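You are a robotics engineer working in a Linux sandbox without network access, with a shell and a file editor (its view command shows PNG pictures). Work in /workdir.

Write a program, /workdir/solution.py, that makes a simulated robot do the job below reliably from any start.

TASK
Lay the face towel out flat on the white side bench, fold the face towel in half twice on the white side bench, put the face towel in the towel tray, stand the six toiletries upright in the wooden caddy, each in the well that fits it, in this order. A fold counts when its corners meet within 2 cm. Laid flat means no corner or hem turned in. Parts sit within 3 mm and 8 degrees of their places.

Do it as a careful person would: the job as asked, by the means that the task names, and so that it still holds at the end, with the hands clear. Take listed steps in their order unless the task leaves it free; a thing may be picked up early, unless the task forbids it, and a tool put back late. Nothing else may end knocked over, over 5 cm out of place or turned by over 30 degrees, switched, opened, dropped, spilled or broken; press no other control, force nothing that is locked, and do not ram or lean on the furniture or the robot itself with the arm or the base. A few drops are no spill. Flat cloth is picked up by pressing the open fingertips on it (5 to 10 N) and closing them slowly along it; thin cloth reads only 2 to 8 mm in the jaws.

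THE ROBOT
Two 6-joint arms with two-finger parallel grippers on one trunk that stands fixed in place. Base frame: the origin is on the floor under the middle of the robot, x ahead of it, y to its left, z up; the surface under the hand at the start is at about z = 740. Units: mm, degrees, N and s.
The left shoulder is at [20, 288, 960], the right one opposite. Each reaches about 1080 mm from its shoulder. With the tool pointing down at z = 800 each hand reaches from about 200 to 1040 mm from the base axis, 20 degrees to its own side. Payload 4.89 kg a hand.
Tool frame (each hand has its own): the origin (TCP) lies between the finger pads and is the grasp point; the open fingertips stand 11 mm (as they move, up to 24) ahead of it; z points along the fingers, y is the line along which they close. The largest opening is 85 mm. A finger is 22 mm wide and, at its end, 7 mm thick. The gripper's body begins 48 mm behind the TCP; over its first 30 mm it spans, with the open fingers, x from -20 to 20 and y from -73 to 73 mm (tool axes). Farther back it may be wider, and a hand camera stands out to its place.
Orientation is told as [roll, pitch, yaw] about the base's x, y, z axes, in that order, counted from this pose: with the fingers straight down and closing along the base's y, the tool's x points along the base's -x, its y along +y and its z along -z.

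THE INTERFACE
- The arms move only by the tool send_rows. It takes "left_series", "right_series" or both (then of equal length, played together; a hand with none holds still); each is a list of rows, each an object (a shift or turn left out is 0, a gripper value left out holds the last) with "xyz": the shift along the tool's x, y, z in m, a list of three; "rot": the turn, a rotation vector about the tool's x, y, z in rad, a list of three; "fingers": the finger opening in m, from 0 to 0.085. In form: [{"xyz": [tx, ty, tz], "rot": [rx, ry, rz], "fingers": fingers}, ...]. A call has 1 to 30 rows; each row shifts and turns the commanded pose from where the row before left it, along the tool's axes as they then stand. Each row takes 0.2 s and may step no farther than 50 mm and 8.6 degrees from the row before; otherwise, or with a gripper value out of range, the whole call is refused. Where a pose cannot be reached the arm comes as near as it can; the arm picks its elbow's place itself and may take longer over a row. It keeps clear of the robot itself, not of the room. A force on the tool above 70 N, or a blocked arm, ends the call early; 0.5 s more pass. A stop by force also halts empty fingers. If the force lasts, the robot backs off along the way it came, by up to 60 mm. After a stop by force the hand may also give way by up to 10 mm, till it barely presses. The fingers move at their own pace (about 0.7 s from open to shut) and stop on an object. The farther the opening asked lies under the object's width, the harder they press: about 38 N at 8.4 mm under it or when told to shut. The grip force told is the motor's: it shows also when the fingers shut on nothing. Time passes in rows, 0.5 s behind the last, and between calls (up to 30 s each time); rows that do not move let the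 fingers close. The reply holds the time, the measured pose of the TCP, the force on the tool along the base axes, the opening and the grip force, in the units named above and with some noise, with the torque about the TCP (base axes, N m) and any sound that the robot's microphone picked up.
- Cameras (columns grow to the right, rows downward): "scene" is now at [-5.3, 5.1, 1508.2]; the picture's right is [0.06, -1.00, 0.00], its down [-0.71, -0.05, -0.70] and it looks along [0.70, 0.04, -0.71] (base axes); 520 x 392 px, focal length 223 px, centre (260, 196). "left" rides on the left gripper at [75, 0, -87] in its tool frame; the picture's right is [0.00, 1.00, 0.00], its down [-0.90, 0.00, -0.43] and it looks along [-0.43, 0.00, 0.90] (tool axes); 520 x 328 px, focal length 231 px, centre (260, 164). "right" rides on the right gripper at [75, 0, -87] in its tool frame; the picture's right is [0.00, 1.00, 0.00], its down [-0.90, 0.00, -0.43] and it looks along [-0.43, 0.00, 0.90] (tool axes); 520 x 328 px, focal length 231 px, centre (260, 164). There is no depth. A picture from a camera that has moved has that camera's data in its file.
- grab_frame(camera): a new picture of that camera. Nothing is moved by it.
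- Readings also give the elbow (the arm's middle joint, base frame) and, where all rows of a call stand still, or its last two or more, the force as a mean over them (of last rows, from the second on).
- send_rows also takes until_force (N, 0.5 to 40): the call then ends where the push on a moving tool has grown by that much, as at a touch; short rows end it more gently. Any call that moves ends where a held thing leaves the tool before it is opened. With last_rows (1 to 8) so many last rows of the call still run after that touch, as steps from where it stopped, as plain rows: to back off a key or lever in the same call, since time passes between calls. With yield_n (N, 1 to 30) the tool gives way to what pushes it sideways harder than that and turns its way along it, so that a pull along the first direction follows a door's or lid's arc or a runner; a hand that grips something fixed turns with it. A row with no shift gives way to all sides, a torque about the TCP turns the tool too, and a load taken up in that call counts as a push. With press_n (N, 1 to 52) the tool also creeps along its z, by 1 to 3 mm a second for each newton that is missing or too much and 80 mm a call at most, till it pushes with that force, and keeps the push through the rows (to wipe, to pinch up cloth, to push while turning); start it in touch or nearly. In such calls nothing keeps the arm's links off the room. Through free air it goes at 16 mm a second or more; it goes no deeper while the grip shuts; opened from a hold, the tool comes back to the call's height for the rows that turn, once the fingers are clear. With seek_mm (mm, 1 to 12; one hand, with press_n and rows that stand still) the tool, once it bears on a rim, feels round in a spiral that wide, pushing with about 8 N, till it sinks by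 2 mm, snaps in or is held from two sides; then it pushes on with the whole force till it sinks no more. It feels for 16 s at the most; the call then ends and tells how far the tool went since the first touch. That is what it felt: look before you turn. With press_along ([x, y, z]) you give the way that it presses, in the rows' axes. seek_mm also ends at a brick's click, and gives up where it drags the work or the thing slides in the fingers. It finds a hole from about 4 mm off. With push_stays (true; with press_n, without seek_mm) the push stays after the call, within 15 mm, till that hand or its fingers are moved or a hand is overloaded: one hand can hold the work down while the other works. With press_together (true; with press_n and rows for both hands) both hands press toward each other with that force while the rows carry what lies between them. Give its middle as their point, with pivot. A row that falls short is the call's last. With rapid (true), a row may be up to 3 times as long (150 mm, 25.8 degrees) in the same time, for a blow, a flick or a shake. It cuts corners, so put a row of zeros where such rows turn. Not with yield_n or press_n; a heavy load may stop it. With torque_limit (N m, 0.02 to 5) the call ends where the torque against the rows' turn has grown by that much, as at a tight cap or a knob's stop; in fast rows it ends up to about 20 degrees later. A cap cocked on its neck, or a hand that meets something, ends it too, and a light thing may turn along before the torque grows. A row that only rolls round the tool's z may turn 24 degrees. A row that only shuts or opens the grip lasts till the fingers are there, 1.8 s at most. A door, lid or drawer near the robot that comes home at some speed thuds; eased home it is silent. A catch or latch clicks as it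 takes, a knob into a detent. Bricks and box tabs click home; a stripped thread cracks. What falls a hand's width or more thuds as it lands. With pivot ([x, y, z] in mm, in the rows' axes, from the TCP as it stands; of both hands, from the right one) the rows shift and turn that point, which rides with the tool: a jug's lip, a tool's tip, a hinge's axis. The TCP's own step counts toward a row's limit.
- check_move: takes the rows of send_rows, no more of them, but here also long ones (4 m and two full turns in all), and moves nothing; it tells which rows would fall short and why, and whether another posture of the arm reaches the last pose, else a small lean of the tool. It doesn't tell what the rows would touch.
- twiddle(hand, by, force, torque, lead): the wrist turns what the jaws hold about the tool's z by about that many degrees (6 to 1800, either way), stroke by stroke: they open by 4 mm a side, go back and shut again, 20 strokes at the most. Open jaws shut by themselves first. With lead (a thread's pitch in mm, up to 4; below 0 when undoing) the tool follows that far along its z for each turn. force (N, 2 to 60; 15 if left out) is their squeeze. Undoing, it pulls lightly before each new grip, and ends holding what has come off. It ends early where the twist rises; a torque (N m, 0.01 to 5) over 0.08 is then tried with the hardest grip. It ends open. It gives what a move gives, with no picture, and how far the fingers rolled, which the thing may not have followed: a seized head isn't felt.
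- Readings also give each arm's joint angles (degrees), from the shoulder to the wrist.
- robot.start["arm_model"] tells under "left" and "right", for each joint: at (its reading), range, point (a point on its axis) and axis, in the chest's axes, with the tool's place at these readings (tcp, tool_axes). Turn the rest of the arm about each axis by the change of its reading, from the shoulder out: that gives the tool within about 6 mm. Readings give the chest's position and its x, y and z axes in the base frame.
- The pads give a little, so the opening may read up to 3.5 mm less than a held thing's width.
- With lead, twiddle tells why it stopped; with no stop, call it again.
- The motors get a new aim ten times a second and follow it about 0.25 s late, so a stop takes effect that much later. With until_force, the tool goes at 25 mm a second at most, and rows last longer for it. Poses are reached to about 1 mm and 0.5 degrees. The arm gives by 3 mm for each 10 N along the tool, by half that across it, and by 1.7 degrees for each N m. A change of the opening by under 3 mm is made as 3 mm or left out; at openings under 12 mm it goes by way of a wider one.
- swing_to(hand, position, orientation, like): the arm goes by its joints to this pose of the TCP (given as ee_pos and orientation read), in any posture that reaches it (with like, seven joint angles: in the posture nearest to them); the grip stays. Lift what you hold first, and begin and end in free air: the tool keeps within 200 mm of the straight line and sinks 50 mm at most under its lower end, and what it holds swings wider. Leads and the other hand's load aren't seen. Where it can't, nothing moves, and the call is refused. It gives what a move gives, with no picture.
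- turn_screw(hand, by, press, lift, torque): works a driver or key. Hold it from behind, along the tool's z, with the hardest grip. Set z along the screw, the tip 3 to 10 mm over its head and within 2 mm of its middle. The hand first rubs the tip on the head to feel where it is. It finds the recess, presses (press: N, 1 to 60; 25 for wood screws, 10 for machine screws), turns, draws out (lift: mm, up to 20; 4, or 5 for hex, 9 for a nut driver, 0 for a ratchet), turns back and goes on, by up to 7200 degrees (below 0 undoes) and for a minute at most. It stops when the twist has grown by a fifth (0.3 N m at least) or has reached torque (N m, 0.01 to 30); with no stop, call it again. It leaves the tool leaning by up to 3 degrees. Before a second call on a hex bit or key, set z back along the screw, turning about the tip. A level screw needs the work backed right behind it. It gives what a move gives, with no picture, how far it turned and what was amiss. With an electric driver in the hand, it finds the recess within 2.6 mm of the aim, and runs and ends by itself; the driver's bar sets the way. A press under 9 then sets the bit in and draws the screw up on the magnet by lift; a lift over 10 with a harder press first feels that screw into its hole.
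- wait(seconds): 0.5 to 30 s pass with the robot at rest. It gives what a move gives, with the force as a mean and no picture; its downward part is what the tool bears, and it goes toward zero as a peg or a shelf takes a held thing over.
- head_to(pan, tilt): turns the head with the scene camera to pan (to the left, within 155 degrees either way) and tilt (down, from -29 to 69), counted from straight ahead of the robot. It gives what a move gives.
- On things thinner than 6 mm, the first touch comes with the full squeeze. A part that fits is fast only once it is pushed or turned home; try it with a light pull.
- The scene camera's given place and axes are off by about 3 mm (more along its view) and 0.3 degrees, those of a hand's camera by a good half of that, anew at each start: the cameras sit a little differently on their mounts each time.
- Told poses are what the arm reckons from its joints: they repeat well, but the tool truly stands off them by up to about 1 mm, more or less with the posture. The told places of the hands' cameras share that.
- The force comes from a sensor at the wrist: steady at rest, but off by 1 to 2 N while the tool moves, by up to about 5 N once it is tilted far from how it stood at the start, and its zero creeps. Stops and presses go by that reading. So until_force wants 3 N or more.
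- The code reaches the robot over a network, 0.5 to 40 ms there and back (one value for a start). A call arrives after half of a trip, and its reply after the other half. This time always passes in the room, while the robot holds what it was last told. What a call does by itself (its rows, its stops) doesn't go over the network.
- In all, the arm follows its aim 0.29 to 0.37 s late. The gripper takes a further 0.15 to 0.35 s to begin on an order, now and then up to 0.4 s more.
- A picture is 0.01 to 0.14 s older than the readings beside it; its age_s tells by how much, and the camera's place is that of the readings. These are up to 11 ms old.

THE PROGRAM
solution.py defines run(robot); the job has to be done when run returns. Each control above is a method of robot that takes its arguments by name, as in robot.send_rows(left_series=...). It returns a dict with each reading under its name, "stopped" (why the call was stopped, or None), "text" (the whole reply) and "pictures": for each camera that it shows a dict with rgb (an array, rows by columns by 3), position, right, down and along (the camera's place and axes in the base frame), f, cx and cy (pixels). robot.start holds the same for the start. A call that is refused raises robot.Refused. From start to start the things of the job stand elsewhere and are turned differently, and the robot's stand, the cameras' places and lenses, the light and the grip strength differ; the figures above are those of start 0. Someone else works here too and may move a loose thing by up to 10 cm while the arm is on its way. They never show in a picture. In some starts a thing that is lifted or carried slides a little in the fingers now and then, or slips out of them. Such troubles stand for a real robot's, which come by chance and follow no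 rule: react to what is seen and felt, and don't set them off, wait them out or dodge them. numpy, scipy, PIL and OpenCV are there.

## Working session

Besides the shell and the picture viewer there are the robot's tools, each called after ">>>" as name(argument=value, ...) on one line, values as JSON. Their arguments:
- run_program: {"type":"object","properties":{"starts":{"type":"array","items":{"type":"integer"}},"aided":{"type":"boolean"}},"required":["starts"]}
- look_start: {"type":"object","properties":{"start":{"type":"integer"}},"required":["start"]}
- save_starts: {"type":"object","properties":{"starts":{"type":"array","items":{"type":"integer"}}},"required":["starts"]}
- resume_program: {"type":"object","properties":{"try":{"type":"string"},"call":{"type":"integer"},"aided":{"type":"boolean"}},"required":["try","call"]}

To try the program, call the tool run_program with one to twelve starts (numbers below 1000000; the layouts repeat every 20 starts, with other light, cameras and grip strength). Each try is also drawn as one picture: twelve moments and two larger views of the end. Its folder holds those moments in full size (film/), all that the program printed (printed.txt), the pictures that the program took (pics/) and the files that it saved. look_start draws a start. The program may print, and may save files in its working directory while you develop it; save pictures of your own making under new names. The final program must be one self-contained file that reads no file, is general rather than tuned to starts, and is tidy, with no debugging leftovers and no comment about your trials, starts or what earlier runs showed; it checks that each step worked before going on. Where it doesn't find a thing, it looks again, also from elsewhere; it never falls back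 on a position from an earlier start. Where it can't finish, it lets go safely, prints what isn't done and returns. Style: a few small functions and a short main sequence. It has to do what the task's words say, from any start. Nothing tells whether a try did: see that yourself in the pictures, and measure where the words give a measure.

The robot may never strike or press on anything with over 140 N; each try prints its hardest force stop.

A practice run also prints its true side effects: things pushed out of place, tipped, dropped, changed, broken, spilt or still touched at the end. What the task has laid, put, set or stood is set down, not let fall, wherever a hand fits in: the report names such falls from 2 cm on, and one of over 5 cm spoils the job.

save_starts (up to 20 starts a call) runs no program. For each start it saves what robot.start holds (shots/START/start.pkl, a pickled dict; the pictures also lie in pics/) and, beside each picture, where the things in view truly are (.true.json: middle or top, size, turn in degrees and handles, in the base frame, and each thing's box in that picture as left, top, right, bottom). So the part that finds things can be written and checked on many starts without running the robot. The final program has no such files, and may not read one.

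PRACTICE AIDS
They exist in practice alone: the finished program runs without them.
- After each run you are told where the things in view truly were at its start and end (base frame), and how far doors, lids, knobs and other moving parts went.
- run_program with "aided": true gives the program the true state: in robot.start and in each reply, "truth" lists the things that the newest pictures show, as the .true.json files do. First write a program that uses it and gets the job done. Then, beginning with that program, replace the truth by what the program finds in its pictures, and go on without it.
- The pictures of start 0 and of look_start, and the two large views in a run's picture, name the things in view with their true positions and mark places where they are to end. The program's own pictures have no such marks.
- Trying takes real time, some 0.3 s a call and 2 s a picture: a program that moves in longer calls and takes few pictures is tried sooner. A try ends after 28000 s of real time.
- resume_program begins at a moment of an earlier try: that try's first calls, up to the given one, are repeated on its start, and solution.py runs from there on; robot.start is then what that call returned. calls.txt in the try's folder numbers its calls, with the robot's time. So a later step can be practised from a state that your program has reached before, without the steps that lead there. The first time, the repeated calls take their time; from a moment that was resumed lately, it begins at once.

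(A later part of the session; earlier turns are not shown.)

```bash
cd /workdir; ls; ls src dev; wc -l src/*; cd dev && python3 t7.py 0 '019*' 2>&1 | head -150
```

```text
__pycache__
dev
pics
runs
shots
solution.py
src
src_016
start0
v
dev:
base0.py
build.sh
c1.py
c2.py
c3.py
c4.py
c5.py
c6.py
c7.py
dbg.py
e1.py
e2.py
e3.py
e4.py
e5.py
e6.py
e7.py
e8.py
e9.py
ed.py
geo.py
h.py
layouts.py
lg.sh
lib.py
m_flat.py
m_fold.py
m_toil.py
m_x.py
mont.py
n1.py
p1.py
show.sh
t1.py
t10.py
t11.py
t2.py
t3.py
t4.py
t5.py
t6.py
t7.py
t8.py
t9.py
z1.py
z2.py
z3.py
z4.py

src:
s0_head.py
s1_robot.py
s2_vision.py
s3_things.py
s4_towel.py
s5_fold.py
s6_toiletries.py
   85 src/s0_head.py
  139 src/s1_robot.py
  190 src/s2_vision.py
  216 src/s3_things.py
  370 src/s4_towel.py
   89 src/s5_fold.py
  159 src/s6_toiletries.py
 1248 total
10 0.24:0 0.9:0 1:1 0.51:2 0.26:3 0.27:0! 0.27:0! 0.27:0 0.33:0 0.33:0 0.33:0 0.33:0 0.33:0 0.33:0 0.33:0 0.37:0 0.63:0 0.83:0 1:1 0.52:2 0.27:3 0.27:4
   0 1 -> 2 [319,151,330,159] 4.1 w [4.7, 6.0] e -2.0,-1.0,4.0,3.0 L(-3, 1, 10) R(0, 12, 6)
   0 2 -> 3 [164,158,163,163] 4.6 w [8.1] e 0.50,6.0 [[-4,3,5],[2,8,15],[2,7,22]] spread 8
   0 3 -> 0 [160,181,166,165] 12.6 w [15.1] e 4.0 [[12,9,3],[14,16,14],[12,13,22]] spread 21
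   1 1 -> 2 [323,159,323,155] 4.5 w [5.2, 4.7] e -1.0,-4.0,6.0,4.5 L(6, -5, 5) R(-5, 1, 5)
   1 2 -> 3 [160,154,170,162] 3.4 w [9.9] e 3.0,1.5 [[6,-6,6],[3,-6,14],[9,-25,22]] spread 27
   1 3 -> 4 [159,155,169,164] 5.5 w [14.3] e 1.5 [[16,-2,2],[9,-2,10],[12,-24,19]] spread 27
11 0.24:0 0.67:0 1:1 0.51:2 0.26:3 0.27:4 0.31:0! 0.31:0 0.44:0! 0.45:0! 0.45:0 1:1 0.52:2 0.26:3 0.26:4 0.38:0
   0 1 -> 2 [320,151,321,156] 3.7 w [5.9, 3.1] e -0.50,-5.5,5.5,6.5 L(2, 4, 18) R(-2, 11, 6)
   0 2 -> 3 [158,153,160,163] 6.7 w [9.2] e 0.00,7.5 [[-1,2,18],[3,-8,21],[8,-11,24]] spread 16
   0 3 -> 4 [157,176,162,164] 10.2 w [12.9] e 3.5 [[20,14,6],[18,2,12],[15,-3,17]] spread 24
   1 1 -> 2 [322,152,323,158] 4.0 w [2.8, 4.5] e 1.0,-6.5,4.5,3.5 L(-2, 0, 15) R(0, 6, 6)
   1 2 -> 3 [159,159,160,163] 4.3 w [10.4] e 0.50,5.5 [[-5,1,9],[-4,1,15],[-5,-6,23]] spread 8
   1 3 -> 4 [149,167,167,163] 6.1 w [12.3] e 2.5 [[8,7,6],[7,7,12],[3,-3,22]] spread 11
17 0.22:0 0.71:0 1:1 0.5:2 0.27:3 0.27:4! 0.27:4! 0.26:4 0.36:0 0.79:0 1:1 0.52:2 0.27:3 0.27:4 0.36:0 0.52:0
   1 1 -> 2 [322,159,316,155] 3.3 w [6.0, 8.8] e -1.0,0.50,9.5,2.5 L(-2, -6, 5) R(-3, 2, 14)
   1 2 -> 3 [157,160,159,157] 3.7 w [10.3] e 2.5,3.5 [[-2,-7,5],[-4,-4,10],[-4,-14,19]] spread 15
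   1 3 -> 4 [158,164,162,163] 5.0 w [16.8] e 0.00 [[9,0,5],[5,1,10],[-3,-17,18]] spread 21
   0 1 -> 2 [323,158,318,156] 3.7 w [2.9, 4.8] e 3.5,-1.0,6.0,2.0 L(1, -4, 6) R(1, 2, 6)
   0 2 -> 3 [159,158,167,163] 3.7 w [8.8] e 3.0,8.0 [[1,-4,6],[2,5,12],[1,-7,17]] spread 12
   0 3 -> 4 [156,176,170,164] 12.0 w [16.3] e 1.5 [[14,4,6],[16,13,13],[8,-5,17]] spread 21
2 0.25:0 0.8:0 1:1 0.5:2 0.26:3 0.27:0 0.37:0! 0.37:0 0.37:0 0.37:0 0.37:0 0.37:0 0.37:0 0.36:0 0.36:0 0.36:0 0.36:0 0.36:0 0.36:0 0.36:0 0.32:0 0.32:0 0.32:0 0.32:0 0.32:0 0.32:0 0.32:0 0.35:0 0.63:0 1:1 0.51:2 0.26:3 0.27:4
   0 1 -> 2 [320,157,320,158] 4.0 w [3.1, 3.7] e 0.50,-1.0,3.5,5.5 L(-4, -3, 5) R(3, 3, 6)
   0 2 -> 3 [154,159,167,161] 5.8 w [8.7] e 0.50,8.0 [[-4,-3,5],[8,6,12],[5,-5,18]] spread 15
   0 3 -> 0 [158,175,168,162] 12.6 w [13.6] e 3.5 [[14,3,4],[17,12,11],[9,-1,17]] spread 21
   1 1 -> 2 [321,155,321,156] 3.6 w [4.0, 2.8] e -1.5,-0.50,5.0,7.0 L(-3, 0, 15) R(2, 5, 6)
   1 2 -> 3 [160,161,161,163] 3.3 w [10.5] e -1.0,5.0 [[-5,0,10],[3,2,15],[-3,-10,27]] spread 13
   1 3 -> 4 [154,176,169,165] 8.5 w [10.5] e 3.5 [[7,6,8],[16,10,14],[9,-4,26]] spread 19
5 0.23:0 0.83:0 1:1 0.51:2 0.27:3 0.27:4 0.4:0! 0.39:0! 0.38:0 0.99:1 0.5:2 0.26:3 0.26:4! 0.26:4! 0.27:0 0.55:0! 0.57:0
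   1 1 -> 2 [322,158,318,155] 3.4 w [6.0, 3.2] e -2.0,0.00,5.0,4.0 L(-1, 1, 6) R(-6, 5, 4)
   1 2 -> 3 [159,154,163,160] 3.7 w [8.8] e 1.0,6.5 [[0,1,6],[2,4,13],[4,-4,19]] spread 8
   1 3 -> 4 [158,163,164,162] 5.7 w [14.4] e -0.50 [[9,5,6],[7,7,13],[1,-8,20]] spread 16
   0 1 -> 2 [319,157,316,154] 5.7 w [4.4, 4.0] e -1.0,-2.0,6.0,-4.0 L(8, -3, 6) R(-5, -1, 19)
   0 2 -> 3 [158,156,169,155] 4.5 w [8.4] e 2.0,3.0 [[8,-4,5],[3,1,10],[10,-15,22]] spread 18
   0 3 -> 4 [156,171,169,156] 8.5 w [14.4] e 0.00 [[14,0,6],[11,7,10],[14,-15,21]] spread 22
7 0.25:0 0.96:0 0.99:1 0.52:2 0.26:3 0.26:4 0.4:0 0.82:0 1:1 0.52:2 0.27:3 0.27:4 0.38:0 0.65:0
   1 1 -> 2 [325,156,319,157] 2.5 w [4.0, 6.4] e -2.5,-3.5,6.0,8.0 L(-7, -5, 5) R(-1, 2, 6)
   1 2 -> 3 [155,156,162,159] 3.1 w [9.9] e 2.0,4.0 [[-7,-5,6],[-4,0,15],[-2,-9,20]] spread 9
   1 3 -> 4 [155,163,163,159] 5.8 w [13.6] e 0.00 [[-4,-2,6],[-8,1,14],[-14,-15,21]] spread 21
   0 1 -> 2 [323,153,322,159] 4.0 w [4.4, 5.3] e -6.0,-4.5,6.0,8.0 L(-6, -2, 13) R(0, 4, 6)
   0 2 -> 3 [159,158,171,163] 8.4 w [9.2] e 2.0,8.5 [[-7,-1,10],[5,14,11],[-1,0,21]] spread 19
   0 3 -> 4 [156,169,173,164] 10.4 w [16.5] e 3.5 [[7,2,7],[11,14,13],[5,-2,22]] spread 18
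```

```bash
cd /workdir; cat src/s0_head.py src/s1_robot.py
```

```text
"""Lays the face towel flat, folds it twice, puts it in the tray, then fills the caddy.

Lengths are in mm, angles in degrees, places in the robot's base frame.
A pose is [x, y, z, roll, pitch, yaw].
"""
import copy
import functools
import itertools
from collections import namedtuple

import cv2
import numpy as np
from scipy.ndimage import gaussian_filter1d, maximum_filter1d
from scipy.spatial.transform import Rotation

TOP = 740.0
HANDS = ('left', 'right')
SIDE = {'left': 1, 'right': -1}


class Stuck(Exception):
    """A step cannot be finished."""


# ---------------------------------------------------------------- geometry

def unit(v):
    return np.asarray(v, float) / np.linalg.norm(v)


def heading(v):
    return np.degrees(np.arctan2(v[1], v[0]))


def toward(angle):
    return np.array([np.cos(np.radians(angle)), np.sin(np.radians(angle))])


def wrap(angle, period=360):
    return (angle + period / 2) % period - period / 2


def gap(a, b):
    return np.linalg.norm(np.subtract(a[:2], b[:2]))


def turn(pose):
    return Rotation.from_euler('xyz', pose[3:], degrees=True).as_matrix()


def tool_axes(pose):
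    return turn(pose) * [-1, 1, -1]


def placed(points, pose):
    return np.asarray(points) @ turn(pose).T + pose[:3]


def upright(xy, z=TOP, yaw=0.0, pitch=0.0):
    return np.array([xy[0], xy[1], z, 0.0, pitch, yaw])


def shifted(pose, by=(0, 0), up=0.0):
    return pose + [by[0], by[1], up, 0, 0, 0]


def ring(radius, z, n=32):
    a = np.linspace(0, 2 * np.pi, n, endpoint=False)
    return np.c_[radius * np.cos(a), radius * np.sin(a), np.full(n, float(z))]


def oblong(length, width, z, corner=0.2):
    points = ring(corner, z, 16) @ turn(upright((0, 0), yaw=11.25)).T
    return points + np.sign(points) * [length / 2 - corner, width / 2 - corner, 0]


def lathe(*profile):
    return np.vstack([ring(radius, z) for radius, z in profile])


def block(length, width, height, corner=0.2, bevel=0.0):
    return np.vstack([oblong(length - 2 * inset, width - 2 * inset, z, corner - inset)
                      for inset, z in ((bevel, 0), (0, bevel), (0, height - bevel), (bevel, height))])


# ---------------------------------------------------------------- the robot

def tip_lead(width):
    """How far the fingertips stand ahead of the TCP at this opening."""
    return np.sqrt(57.15 ** 2 - (width / 2 - 5) ** 2) - 32.6


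def finger_sections(width):
    """A finger and its links in tool axes, as rows of (z, half width in x, inner y, outer y)."""
    tip, pad = tip_lead(width), width / 2
    return np.array([(tip, 11, pad, pad + 7), (tip - 20, 11, pad, pad + 11),
                     (tip - 38, 14, pad, pad + 20), (tip - 52, 20, pad - 6, pad + 31),
                     (-48, 20, 0, max(60, pad + 31)), (-90, 30, 0, max(64, pad + 28))])


def section_points(sections, side):
    return np.array([(x, side * y, z) for z, half, inner, outer in sections
                     for x in (-half, 0, half) for y in (inner, (inner + outer) / 2, outer)])


def hand_points(width):
    """Points all over the gripper, its camera and the wrist, in tool axes."""
    sections = finger_sections(width)
    steps = np.linspace(0, len(sections) - 1, 16)
    fine = np.stack([np.interp(steps, range(len(sections)), c) for c in sections.T], 1)
    wrist = [ring(r, z, 12) for r, z in ((40, -80), (42, -130), (50, -200), (60, -290))]
    camera = [ring(r, z, 10) + [75, 0, 0] for r, z in ((15, -62), (28, -78), (28, -110))]
    return np.vstack([section_points(fine, 1), section_points(fine, -1), *wrist, *camera])


def reach_left(hand, pose):
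    """How much farther the arm could stretch at this pose; below 0 it is out of reach."""
    along = tool_axes(pose)[:, 2]
    wrist = pose[:3] - 241.8 * along - [60, 420 * SIDE[hand], 960]
    swing = heading(wrist) + SIDE[hand] * np.degrees(np.arcsin(134 / max(gap(wrist, (0, 0)), 135)))
    if abs(swing - pose[5]) > 165:
        return -100.0
    joint = wrist + 100 * unit(np.cross([*toward(swing + 90), 0], along))
    return 810 - np.hypot(joint[:2] @ toward(swing), joint[2])


def leaned(pose, lean):
    """The pose with the tool's body leaning along a level vector, by its length in degrees."""
    tilt = Rotation.from_rotvec(np.radians([-lean[1], lean[0], 0]))
    angles = (tilt * Rotation.from_matrix(turn(pose))).as_euler('xyz', degrees=True)
    return np.r_[pose[:3], angles[:2], pose[5] + wrap(angles[2] - pose[5])]


def within_reach(hand, pose, spare=5, lean=None):
    """The pose, leaning as far as is needed to reach it: toward the shoulder, or by a share of a given lean."""
    lean = 40 * unit([60, 420 * SIDE[hand]] - pose[:2]) if lean is None else lean
    options = (leaned(pose, share * lean) for share in np.linspace(0, 1, 30))
    return next((p for p in options if reach_left(hand, p) >= spare), leaned(pose, lean))


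def tips_at(hand, xy, z, yaw, lean=(0, 0), width=0, extra=None):
    """The pose that has the middle between the fingertips at this place."""
    pose = within_reach(hand, leaned(upright(xy, z, yaw), lean), lean=extra)
    pose[:3] -= tool_axes(pose)[:, 2] * tip_lead(width)
    return pose


def rows_between(a, b, count):
    poses = np.linspace(a, b, count + 1)
    rows = []
    for p, q in zip(poses, poses[1:]):
        back = tool_axes(p).T
        rows.append({'xyz': (back @ (q[:3] - p[:3]) / 1000).tolist(),
                     'rot': Rotation.from_matrix(back @ tool_axes(q)).as_rotvec().tolist()})
    return rows


class Rig:
    """The robot with its newest readings and what is known of the bench."""

    def __init__(self, robot):
        self.robot = robot
        self.now = robot.start
        self.bench = None
        self.things = {}
        self.lens_offset = {}

    def pose(self, hand):
        pose = np.r_[self.now[hand + '_ee_pos'], self.now[hand + '_orientation']].astype(float)
        joints = self.now[hand + '_joint angles']
        wound = SIDE[hand] * (joints[6] - joints[0])
        pose[5] = wound + wrap(pose[5] - wound)
        return pose

    def width(self, hand):
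        return self.now[hand + '_gripper_width']

    def force(self, hand):
        return np.array(self.now[hand + '_force'], float)

    def send(self, series, **options):
        """Plays rows for one or both hands; tells why the robot stopped, if it did."""
        for first in range(0, len(next(iter(series.values()))), 30):
            self.now = self.robot.send_rows(
                **{hand + '_series': rows[first:first + 30] for hand, rows in series.items()}, **options)
            if self.now['stopped']:
                break
        return self.now['stopped']

    def move(self, ways, step=45, width=None, **options):
        """Takes each hand through its list of poses; tells whether they all arrived."""
        paths = {hand: [self.pose(hand), *way] for hand, way in ways.items()}
        legs = np.array([np.diff(path, axis=0) for path in paths.values()])
        need = np.maximum(np.linalg.norm(legs[..., :3], axis=2) / step,
                          (np.linalg.norm(legs[..., 3:5], axis=2) + abs(legs[..., 5])) / 8.4)
        counts = np.maximum(np.ceil(need.max(0)), 1).astype(int)
        series = {hand: [row for a, b, n in zip(path, path[1:], counts) for row in rows_between(a, b, n)]
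                  for hand, path in paths.items()}
        if width is not None:
            for rows in series.values():
                rows[0]['fingers'] = min(width, 85) / 1000
        stopped = self.send(series, **options)
        trace('move', stopped, {h: p[-1] for h, p in paths.items()}, {h: self.pose(h)[:3] - p[-1][:3] for h, p in paths.items()})  #dbg
        return not stopped and all(np.linalg.norm(self.pose(hand)[:3] - path[-1][:3]) < 8
                                   for hand, path in paths.items())

    def grip(self, hands, width):
        self.send({hand: [{'fingers': min(width, 85) / 1000}] for hand in hands})

    def rest(self):
        self.now = self.robot.wait(seconds=0.5)

    def look(self, camera):
        reply = self.robot.grab_frame(camera=camera)
        self.truth = reply.get('truth')  #dbg
        picture = reply['pictures'][camera]
        offset = tool_axes(self.pose(camera)) @ self.lens_offset[camera] if camera in self.lens_offset else None
        view = View(picture, self.bench, offset)
        for hand in HANDS:
            view.hide_hand(self.pose(hand), self.width(hand))
        keep(self, camera, picture, offset)  #dbg
        return view
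```

```bash
cd /workdir; cat src/s2_vision.py src/s3_things.py
```

```text
# ---------------------------------------------------------------- seeing

# Hue, its tolerance and least saturation, measured against the white of the bench.
COLOURS = {'teal': (178, 15, .2), 'pink': (20, 13, .2), 'lilac': (66, 20, .1), 'blue': (140, 18, .07),
           'mint': (214, 19, .07), 'yellow': (-74, 9, .12), 'wood': (-55, 10, .16),
           'tan': (-42, 12, .1), 'amber': (-21, 18, .07), 'gold': (-62, 20, .12)}
BENCH = (485, 990)
GAMMA = 2.2


class View:
    """One picture, balanced on the bench's white, with its camera."""

    def __init__(self, picture, bench, offset=None):
        self.calibrated = offset is not None
        self.eye = np.asarray(picture['position'], float) + (offset if self.calibrated else 0)
        self.axes = np.array([picture['right'], picture['down'], picture['along']], float)
        self.focal = picture['f']
        self.middle = np.array([picture['cx'], picture['cy']]) - 0.5
        self.light = cv2.GaussianBlur((np.asarray(picture['rgb'], np.float32) + 4) ** GAMMA, (0, 0), 0.7)
        light = np.log(self.light) / GAMMA
        red, green, blue = light.transpose(2, 0, 1)
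        self.tone = np.dstack([red - green, blue - green, light.mean(2)])
        self.hidden = np.zeros(red.shape, np.uint8)
        self.on_bench = self.bench_mask(bench)
        pale = (np.hypot(red - green, blue - green) < 0.25) & (self.tone[..., 2] > 4.4)
        sample = self.tone[pale & self.on_bench] if (pale & self.on_bench).sum() > 500 else self.tone[pale]
        self.tone -= np.median(sample, 0)
        self.hue = np.degrees(np.arctan2(self.tone[..., 1], self.tone[..., 0]))
        self.saturation = np.hypot(self.tone[..., 0], self.tone[..., 1])

    def pixels(self, points):
        seen = (np.asarray(points, float) - self.eye) @ self.axes.T
        return self.focal * seen[..., :2] / np.maximum(seen[..., 2:], 5) + self.middle

    def ground(self, pixels, z=TOP):
        """Where the rays through these pixels meet the level plane at z."""
        rays = (np.asarray(pixels) - self.middle) / self.focal @ self.axes[:2] + self.axes[2]
        return self.eye[:2] + rays[..., :2] * (z - self.eye[2]) / np.minimum(rays[..., 2:], -1e-3)

    def bench_mask(self, bench, z=TOP):
        if bench is None:
            return np.ones(self.hidden.shape, bool)
        grid = np.moveaxis(np.indices(self.hidden.shape)[::-1], 0, 2)
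        local = (self.ground(grid, z) - bench[:2]) @ turn(bench)[:2, :2]
        return (abs(local) < np.divide(BENCH, 2)).all(2)

    def paint(self, image, points, value=1, margin=0):
        """Fills the outline of a convex body in an image."""
        hull = cv2.convexHull(np.clip(self.pixels(points) + margin, -3000, 3000).astype(np.float32))
        return cv2.fillConvexPoly(image, np.round(hull * 16).astype(np.int32), value, shift=4)

    def hide_hand(self, pose, width):
        sections = finger_sections(width) + [1.5, 1.5, -1.5, 1.5]
        for side, k in itertools.product((1, -1), range(len(sections) - 1)):
            points = section_points(sections[k:k + 2], side) @ tool_axes(pose).T + pose[:3]
            if ((points - self.eye) @ self.axes[2]).min() > 5:
                self.paint(self.hidden, points)

    def without(self, bodies):
        """The same picture with these convex bodies counted as hidden."""
        view = copy.copy(self)
        view.hidden = self.hidden.copy()
        for points in bodies:
            view.paint(view.hidden, points + 0.08 * (points - points.mean(0)))
        return view

    @functools.lru_cache(40)
    def mask(self, colour):
        level = self.tone[..., 2]
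        if colour == 'black':
            found = (level < -0.7) & (self.saturation < 0.2)
        elif colour == 'white':
            found = (level > -0.7) & (self.saturation < 0.08)
        else:
            hue, tolerance, least = COLOURS[colour]
            found = (abs(wrap(self.hue - hue)) < tolerance) & (self.saturation > least)
        return found & (self.hidden == 0)

    def towel(self):
        """For each pixel, about the share of it that the towel fills."""
        inside = self.mask('teal')
        if not inside.any():
            return np.zeros(inside.shape, np.float32)
        tint = -self.tone[..., 0]
        excess = self.light[..., 1] * (1 - np.exp(-GAMMA * tint))
        share = np.maximum(excess / np.median(excess[inside]), tint / (0.6 * np.median(tint[inside])))
        return share * cv2.dilate(inside.astype(np.uint8), np.ones((5, 5)))


def sample(image, pixels, outside=0):
    pixels = np.asarray(pixels, np.float32)
    return cv2.remap(np.asarray(image, np.float32), pixels[..., 0], pixels[..., 1], cv2.INTER_LINEAR,
                     borderMode=cv2.BORDER_CONSTANT, borderValue=(outside,) * 4)


def near_first(view, parts, pose):
    return sorted(parts, key=lambda part: (part[0] is not None,
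                                           np.linalg.norm(placed(part[1].mean(0), pose) - view.eye)))


def edges(view, parts, pose, covered):
    """Model points on the visible outlines of convex parts, and the outlines' normals in the picture."""
    covered = covered.copy()
    points, normals = [], []
    for colour, shape in near_first(view, parts, pose):
        pixels = view.pixels(placed(shape, pose))
        loop = cv2.convexHull(pixels.astype(np.float32), returnPoints=False)[:, 0]
        loop = np.r_[loop, loop[0]]
        sides = np.diff(pixels[loop], axis=0)
        run = np.r_[0, np.cumsum(np.linalg.norm(sides, axis=1))]
        at = np.arange(1, run[-1], max(2, run[-1] / 300))
        spots = np.stack([np.interp(at, run, c) for c in shape[loop].T], 1)
        sides = sides[np.searchsorted(run, at) - 1]
        seen = sample(covered, view.pixels(placed(spots, pose))[None], 1)[0] == 0
        points.append(spots[seen])
        normals.append((sides[:, ::-1] * [1, -1] / np.linalg.norm(sides, axis=1, keepdims=True))[seen])
        if colour:
            view.paint(covered, placed(shape, pose))
    return np.vstack(points), np.vstack(normals)


def edge_offsets(view, pixels, normals, span):
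    """How far along each normal the picture's edge lies, in pixels, and how clear it is (0 to 1)."""
    steps = np.arange(-span - 1.5, span + 1.6, 0.5)
    line = sample(view.light, pixels[:, None] + normals[:, None] * steps[:, None], np.nan)
    line = line / (GAMMA * line.mean(1, keepdims=True)) @ [[2.5, 0, 1 / 3], [-2.5, -2.5, 1 / 3], [0, 2.5, 1 / 3]]
    slope = np.nan_to_num(np.linalg.norm(line[:, 2:] - line[:, :-2], axis=2))
    before, here, after = slope[:, :-2], slope[:, 1:-1], slope[:, 2:]
    peaks = (here >= before) & (here > after)
    best = np.argmax(peaks * here * np.exp(-0.5 * (steps[2:-2] / span) ** 2), 1)
    before, here, after, found = (a[np.arange(len(best)), best] for a in (before, here, after, peaks))
    fine = 0.25 * (after - before) / np.maximum(2 * here - before - after, 1e-6)
    return (steps[2:-2][best] + fine) * found, np.clip(here / 0.1 - 0.2, 0, 1) * found


def fit(views, parts, pose, free=(0, 1, 5), spans=(4, 3, 2, 2)):
    """Draws the model's outlines onto the pictures' edges; gives its pose and the share that agrees."""
    pose, free, agreed = np.array(pose, float), list(free), 0.0
    for span in spans:
        slopes, misses, weights = [], [], []
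        for view in views:
            points, normals = edges(view, parts, pose, view.hidden)
            if len(points) < 10:
                continue
            pixels = view.pixels(placed(points, pose))
            miss, weight = edge_offsets(view, pixels, normals, span)
            slopes.append(np.stack([((view.pixels(placed(points, pose + 0.1 * np.eye(6)[k])) - pixels)
                                     * normals).sum(1) / 0.1 for k in free], 1))
            misses.append(miss)
            weights.append(weight)
        if not slopes:
            return pose, 0.0
        slope, miss, clear = np.vstack(slopes), np.concatenate(misses), np.concatenate(weights)
        change = np.zeros(len(free))
        for scale in (span, span / 2, span / 4, span / 4):
            weight = clear / (1 + ((miss - slope @ change) / scale) ** 2)
            change = np.linalg.solve(slope.T * weight @ slope + 0.05 * np.eye(len(free)), slope.T @ (weight * miss))
        pose[free] += change
        agreed = np.mean((abs(miss - slope @ change) < 0.7) & (clear > 0.1))
    return pose, agreed


def match(view, parts, pose, span):
    """Slides the model's colours over the picture; gives the best place and its score (1 at best)."""
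    margin = 150
    canvas = np.pad(np.zeros_like(view.hidden), margin)
    parts = [part for part in near_first(view, parts, pose)[::-1] if part[0]]
    for k, (_, shape) in enumerate(parts):
        view.paint(canvas, placed(shape, pose), k + 1, margin)
    rim = (cv2.dilate(canvas, np.ones((7, 7))) > 0) & (canvas == 0)
    x, y, w, h = cv2.boundingRect(rim.astype(np.uint8))
    if min(w, h) < 8:
        return pose, 0.0
    drawn, rim = canvas[y:y + h, x:x + w], rim[y:y + h, x:x + w]

    def slide(mask, stencil):
        field = np.pad(mask, span + margin)[y:y + h + 2 * span, x:x + w + 2 * span]
        return cv2.matchTemplate(field.astype(np.float32), stencil.astype(np.float32), cv2.TM_CCORR)

    weights = [(0.3 if colour == 'white' else 1) * (drawn == k + 1) for k, (colour, _) in enumerate(parts)]
    score = sum(slide(view.mask(colour), weight - 0.7 * rim * (colour != 'white'))
                for (colour, _), weight in zip(parts, weights))
    score /= np.maximum(slide(view.hidden == 0, sum(weights)), max(0.6 * sum(weights).sum(), 20))
    _, best, _, where = cv2.minMaxLoc(score)
    middle = placed(parts[0][1].mean(0), pose)
    moved = view.ground(view.pixels(middle) + where - span, middle[2])
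    return shifted(pose, moved - middle[:2]), best


# ---------------------------------------------------------------- the rigid things

# size: length, width, height; symmetry: the turn after which it looks the same (0: round);
# parts: convex bodies with their colours; well: its place in the caddy.
Model = namedtuple('Model', 'size symmetry parts well', defaults=[None])

TOILETRIES = {
    'mask jar': Model((48, 48, 36), 0, [('mint', lathe((22, 0), (24, 2), (24, 26))),
                                        ('white', lathe((24, 26), (24, 36)))], (-62, -27)),
    'face soap': Model((50, 22, 38), 180, [('lilac', block(49.8, 21.8, 38, 2, 1))], (6, -27)),
    'balm stick': Model((29, 29, 54), 0, [('yellow', lathe((12.5, 0), (14.5, 2), (14.5, 35.5))),
                                          ('white', lathe((14.5, 35.5), (14.5, 54)))], (72, -27)),
    'face oil': Model((28, 28, 75), 90, [('amber', block(26.8, 26.8, 46, 2, 1.2)),
                                         ('gold', lathe((8.1, 46), (8.1, 57.5))),
                                         ('black', lathe((6, 57.5), (6, 68.5), (3, 75))),
                                         (None, oblong(26, 26, 45.6, 2))], (-2, 31)),
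    'mask brush': Model((22, 22, 78), 0, [('black', lathe((8.5, 0), (10.5, 2), (10.4, 44))),
                                          ('gold', lathe((10.6, 44), (10.6, 54.5))),
                                          ('tan', lathe((10.5, 54.5), (12, 62), (12.3, 70), (10.8, 75), (4, 78)))],
                        (66, 31)),
    'toner bottle': Model((36, 36, 84), 0, [('blue', lathe((16.5, 0), (18, 1.5), (18, 58.5), (11, 66))),
                                            ('white', lathe((11, 67.5), (11, 84)))], (-68, 31)),
}
WELL_RIMS = {name: (None, (oblong(*np.add(m.size[:2], 1.9), 22) if m.symmetry else ring(m.size[0] / 2 + 1, 22))
                    + [*m.well, 0]) for name, m in TOILETRIES.items()}
MODELS = {**TOILETRIES,
          'caddy': Model((200, 118, 22), 360, [('wood', block(200, 118, 22)), *WELL_RIMS.values()]),
          'tray': Model((225, 225, 22), 90, [('pink', np.vstack([oblong(218, 218, 0, 18), oblong(224, 224, 8, 21),
                                                                 oblong(224, 224, 22, 21)]))])}


def body(name, pose):
    return placed(np.vstack([shape for _, shape in MODELS[name].parts]), pose)


def shown(view, name, pose):
    """The share of a thing's outlines that is neither hidden nor outside the picture."""
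    points = np.vstack([shape[np.linspace(0, len(shape) - 1, 16).astype(int)] for _, shape in MODELS[name].parts])
    return 1 - sample(view.hidden, view.pixels(placed(points, pose))[None], 1).mean()


def on_bench(bench, xy, margin=0):
    return (abs((xy[:2] - bench[:2]) @ turn(bench)[:2, :2]) < np.divide(BENCH, 2) + margin).all()


def settle(view, name, pose, spans=(4, 3, 2, 2)):
    """Fits a standing thing near this pose; gives the pose and how well it explains the picture."""
    model = MODELS[name]
    free = [0, 1] + [5] * bool(model.symmetry) + [2] * (name not in TOILETRIES and not view.calibrated)
    fitted, agreed = fit([view], model.parts, pose, free, spans)
    if abs(fitted[2] - pose[2]) > 10 or (name == 'caddy' and agreed < 0.68):
        return pose, 0.0
    score = agreed * match(view, model.parts, fitted, 1)[1]
    return upright(view.ground(view.pixels(fitted[:3]), pose[2]), pose[2], fitted[5]), score


def candidates(view, name):
    """Rough standing poses of a thing, one for each patch of its colours on the bench."""
    model = MODELS[name]
    for colour, shape in model.parts:
        if colour in (None, 'white', 'gold'):
            continue
        found = (view.mask(colour) & view.on_bench).astype(np.uint8)
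        count, _, stats, middles = cv2.connectedComponentsWithStats(found)
        for k in np.argsort(-stats[1:, 4])[:4] + 1:
            xy = view.ground(middles[k], TOP + shape[:, 2].mean())
            area = stats[k, 4] * (np.linalg.norm(view.eye - [*xy, TOP]) / view.focal) ** 2
            if 0.1 < area / (model.size[0] * model.size[1]) < 8:
                span = int(max(stats[k, 2:4]) / 3) + 4
                options = [match(view, model.parts, upright(xy, yaw=yaw), span)
                           for yaw in range(0, min(model.symmetry, 180) or 1, 10)]
                pose, score = max(options, key=lambda option: option[1])
                if score > 0.3:
                    yield from (pose + [0, 0, 0, 0, 0, yaw] for yaw in range(0, model.symmetry or 1, 180))


def find(views, name, bench, known=None):
    """The pose of a standing thing in these pictures, or None."""
    options = [] if known is None else [(*settle(view, name, known), view) for view in views]
    if max((option[1] for option in options), default=0) < 0.45:
        spans = (4, 3, 2, 2) if name in TOILETRIES else (14, 10, 7, 4, 3, 2, 2)
        options += [(*settle(view, name, pose, spans), view) for view in views for pose in candidates(view, name)]
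    options = [(score - gap(pose, view.eye) / 1000, pose) for pose, score, view in options
               if score > 0.33 and on_bench(bench, pose) and shown(view, name, pose) > 0.4 + 0.4 * (name in TOILETRIES)]
    trace('find', name, max(options, key=lambda option: option[0], default=(0, None)))  #dbg
    return max(options, key=lambda option: option[0], default=(0, None))[1]


def find_bench(views, near):
    """Looks for the bench's front and side edges around a place that is on it."""
    xs, ys = near[0] + np.arange(-500, 400, 4.0), near[1] + np.arange(-800, 800, 4.0)
    grid = np.stack(np.meshgrid(xs, ys, [TOP], indexing='ij'), -1)[:, :, 0]
    shade = sum(sample(view.mask('white') - 0.5 * (view.hidden == 0), view.pixels(grid)) for view in views)
    depth, length = BENCH[0] // 4, BENCH[1] // 4
    stencil = np.pad(np.pad(np.zeros((depth - 26, length - 12)), 6, constant_values=1), 6, constant_values=-1)[:-12]
    where = cv2.minMaxLoc(cv2.matchTemplate(shade, stencil.astype(np.float32), cv2.TM_CCORR))[3]
    rough = upright((xs[where[1] + 6] + BENCH[0] / 2 - 2, ys[where[0] + 6] + BENCH[1] / 2 - 2))
    return fit(views, [(None, oblong(*BENCH, 0))], rough)[0]


def update(rig, views, names, forget=True):
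    """Renews the places of things from pictures, and forgets those that are no longer there."""
    for name in names:
        known = rig.things.get(name)
        pose = find(views, name, rig.bench, known)
        if pose is not None:
            rig.things[name] = pose
        elif forget and known is not None and any(shown(view, name, known) > 0.97 for view in views):
            del rig.things[name]


def lookout(rig, hand, along, across):
    """A high pose from which the hand's camera looks down on a part of the bench."""
    return within_reach(hand, upright(placed([along - 70, across, 0], rig.bench), 1080, 0, 10))


def survey(rig, names, forget=True):
    """Looks over the bench, from ever new places until all these things are known."""
    spots = [((0, 160), (0, -300)), ((60, 330), (60, -160)), ((-70, 100), (-70, -430)), ((110, 230), (110, -360))]
    for left, right in spots:
        rig.move({'left': [lookout(rig, 'left', *left)], 'right': [lookout(rig, 'right', *right)]}, width=85)
        update(rig, [rig.look(hand) for hand in HANDS], names, forget)
        if all(name in rig.things for name in names):
            return True
    return False


def locate_bench(rig):
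    """Finds the towel with the head's camera, then the bench around it with the hands' cameras."""
    for pan in (None, 0, 20, -20):
        if pan is not None:
            rig.move({hand: [upright((450, 450 * SIDE[hand]), 1100)] for hand in HANDS})
            rig.now = rig.robot.head_to(pan=pan, tilt=45)
        view = rig.look('scene')
        rows, columns = np.nonzero(cv2.erode(view.mask('teal').astype(np.uint8), np.ones((3, 3))))
        if len(rows) > 100:
            near = view.ground([np.median(columns), np.median(rows)], TOP + 20)
            rig.bench = upright(near + [50, 0])
            rig.move({'left': [lookout(rig, 'left', 0, 160)], 'right': [lookout(rig, 'right', 0, -300)]}, width=85)
            rig.bench = find_bench([rig.look(hand) for hand in HANDS], near)
            trace('bench', rig.bench)  #dbg
            return
    raise Stuck('the towel is nowhere to be seen')


# ---------------------------------------------------------------- keeping clear

def clearance(rig, points, leave_out=()):
    """The least distance from these points to the things, the wall and the basket beside the bench."""
    local = (points - rig.bench[:3]) @ turn(rig.bench)
    gaps = [BENCH[0] / 2 - local[:, 0], np.maximum(local[:, 1] + BENCH[1] / 2 + 20, local[:, 2] - 135)]
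    for name, pose in rig.things.items():
        if name not in leave_out:
            model = MODELS[name]
            local = (points - pose[:3]) @ turn(pose)
            aside = ((abs(local[:, :2]) - np.divide(model.size[:2], 2)).max(1) if model.symmetry
                     else np.hypot(local[:, 0], local[:, 1]) - model.size[0] / 2 - 2)
            above = local[:, 2] - model.size[2]
            gaps.append(np.maximum(aside, above if name in TOILETRIES else 3 * above))
    return min(g.min() for g in gaps)


def ease(rig, hand, pose, points, leave_out=()):
    """How much room there is at a pose, both to obstacles and to the end of the arm's reach."""
    return min(clearance(rig, points @ tool_axes(pose).T + pose[:3], leave_out), reach_left(hand, pose) + 5)


def travel(rig, hand, goal, width=None, load=None):
    """Takes a hand up, across and down to a goal, by the lowest route that keeps clear of everything."""
    start, best = rig.pose(hand), (-np.inf, None)
    points = hand_points(max(rig.width(hand), width or 0))
    points = points if load is None else np.vstack([points, load])
    for pull, level in itertools.product((0, 60, 130, 200), (0, 820, 845, 870, 895, 930)):
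        ends = [shifted(p, up=max(level - p[2], 0)) for p in (start, goal)]
        inner = [shifted(p, pull * unit([60, 420 * SIDE[hand]] - p[:2])) for p in ends]
        way = [ends[0], *inner, ends[1]] if pull else ends
        steps = [p for a, b in zip(way, way[1:])
                 for p in np.linspace(a, b, int(max(gap(a, b) / 12, abs(a[5] - b[5]) / 10)) + 2)]
        room = min(ease(rig, hand, p, points) for p in steps)
        if room > best[0] + 1:
            best = room, way
        if room >= 8:
            break
    way = [p for p, before in zip([*best[1], goal], [start, *best[1]]) if abs(p - before).max() > 0.5] or [goal]
    trace('travel', best[0], len(way))  #dbg
    return rig.move({hand: way}, width=width)


def park(rig, hand):
    rig.move({hand: [upright((500, 470 * SIDE[hand]), 1050)]})


def calibrate(rig, hand, name):
    """Finds where a hand's camera really sits, by looking at the tray or the caddy from three sides."""
    local = (rig.things[name][:3] - rig.bench[:3]) @ turn(rig.bench)
    over = placed([min(local[0], BENCH[0] / 2 - 110), local[1], 0], rig.bench)
    slopes, places = [], []
    for yaw in (-75, 0, 75):
        travel(rig, hand, within_reach(hand, upright(over, 900 if name == 'caddy' else 950, yaw), 15), 85)
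        rig.rest()
        view = rig.look(hand)
        found = find([view], name, rig.bench, rig.things[name])
        if found is None:
            return False
        slopes.append(np.c_[-tool_axes(rig.pose(hand)), np.eye(3)[:, :2]])
        places.append(fit([view], MODELS[name].parts, found, (0, 1, 2, 5))[0][:3] - [0, 0, TOP])
    slopes, places = np.vstack(slopes), np.concatenate(places)
    answer = np.linalg.lstsq(slopes, places, rcond=None)[0]
    trace('calibrate', hand, answer, slopes @ answer - places)  #dbg
    if abs(slopes @ answer - places).max() > 1.5:
        return False
    rig.lens_offset[hand] = rig.lens_offset.get(hand, 0) + answer[:3]
    rig.things[name] = upright(answer[3:], yaw=found[5])
    return True
```

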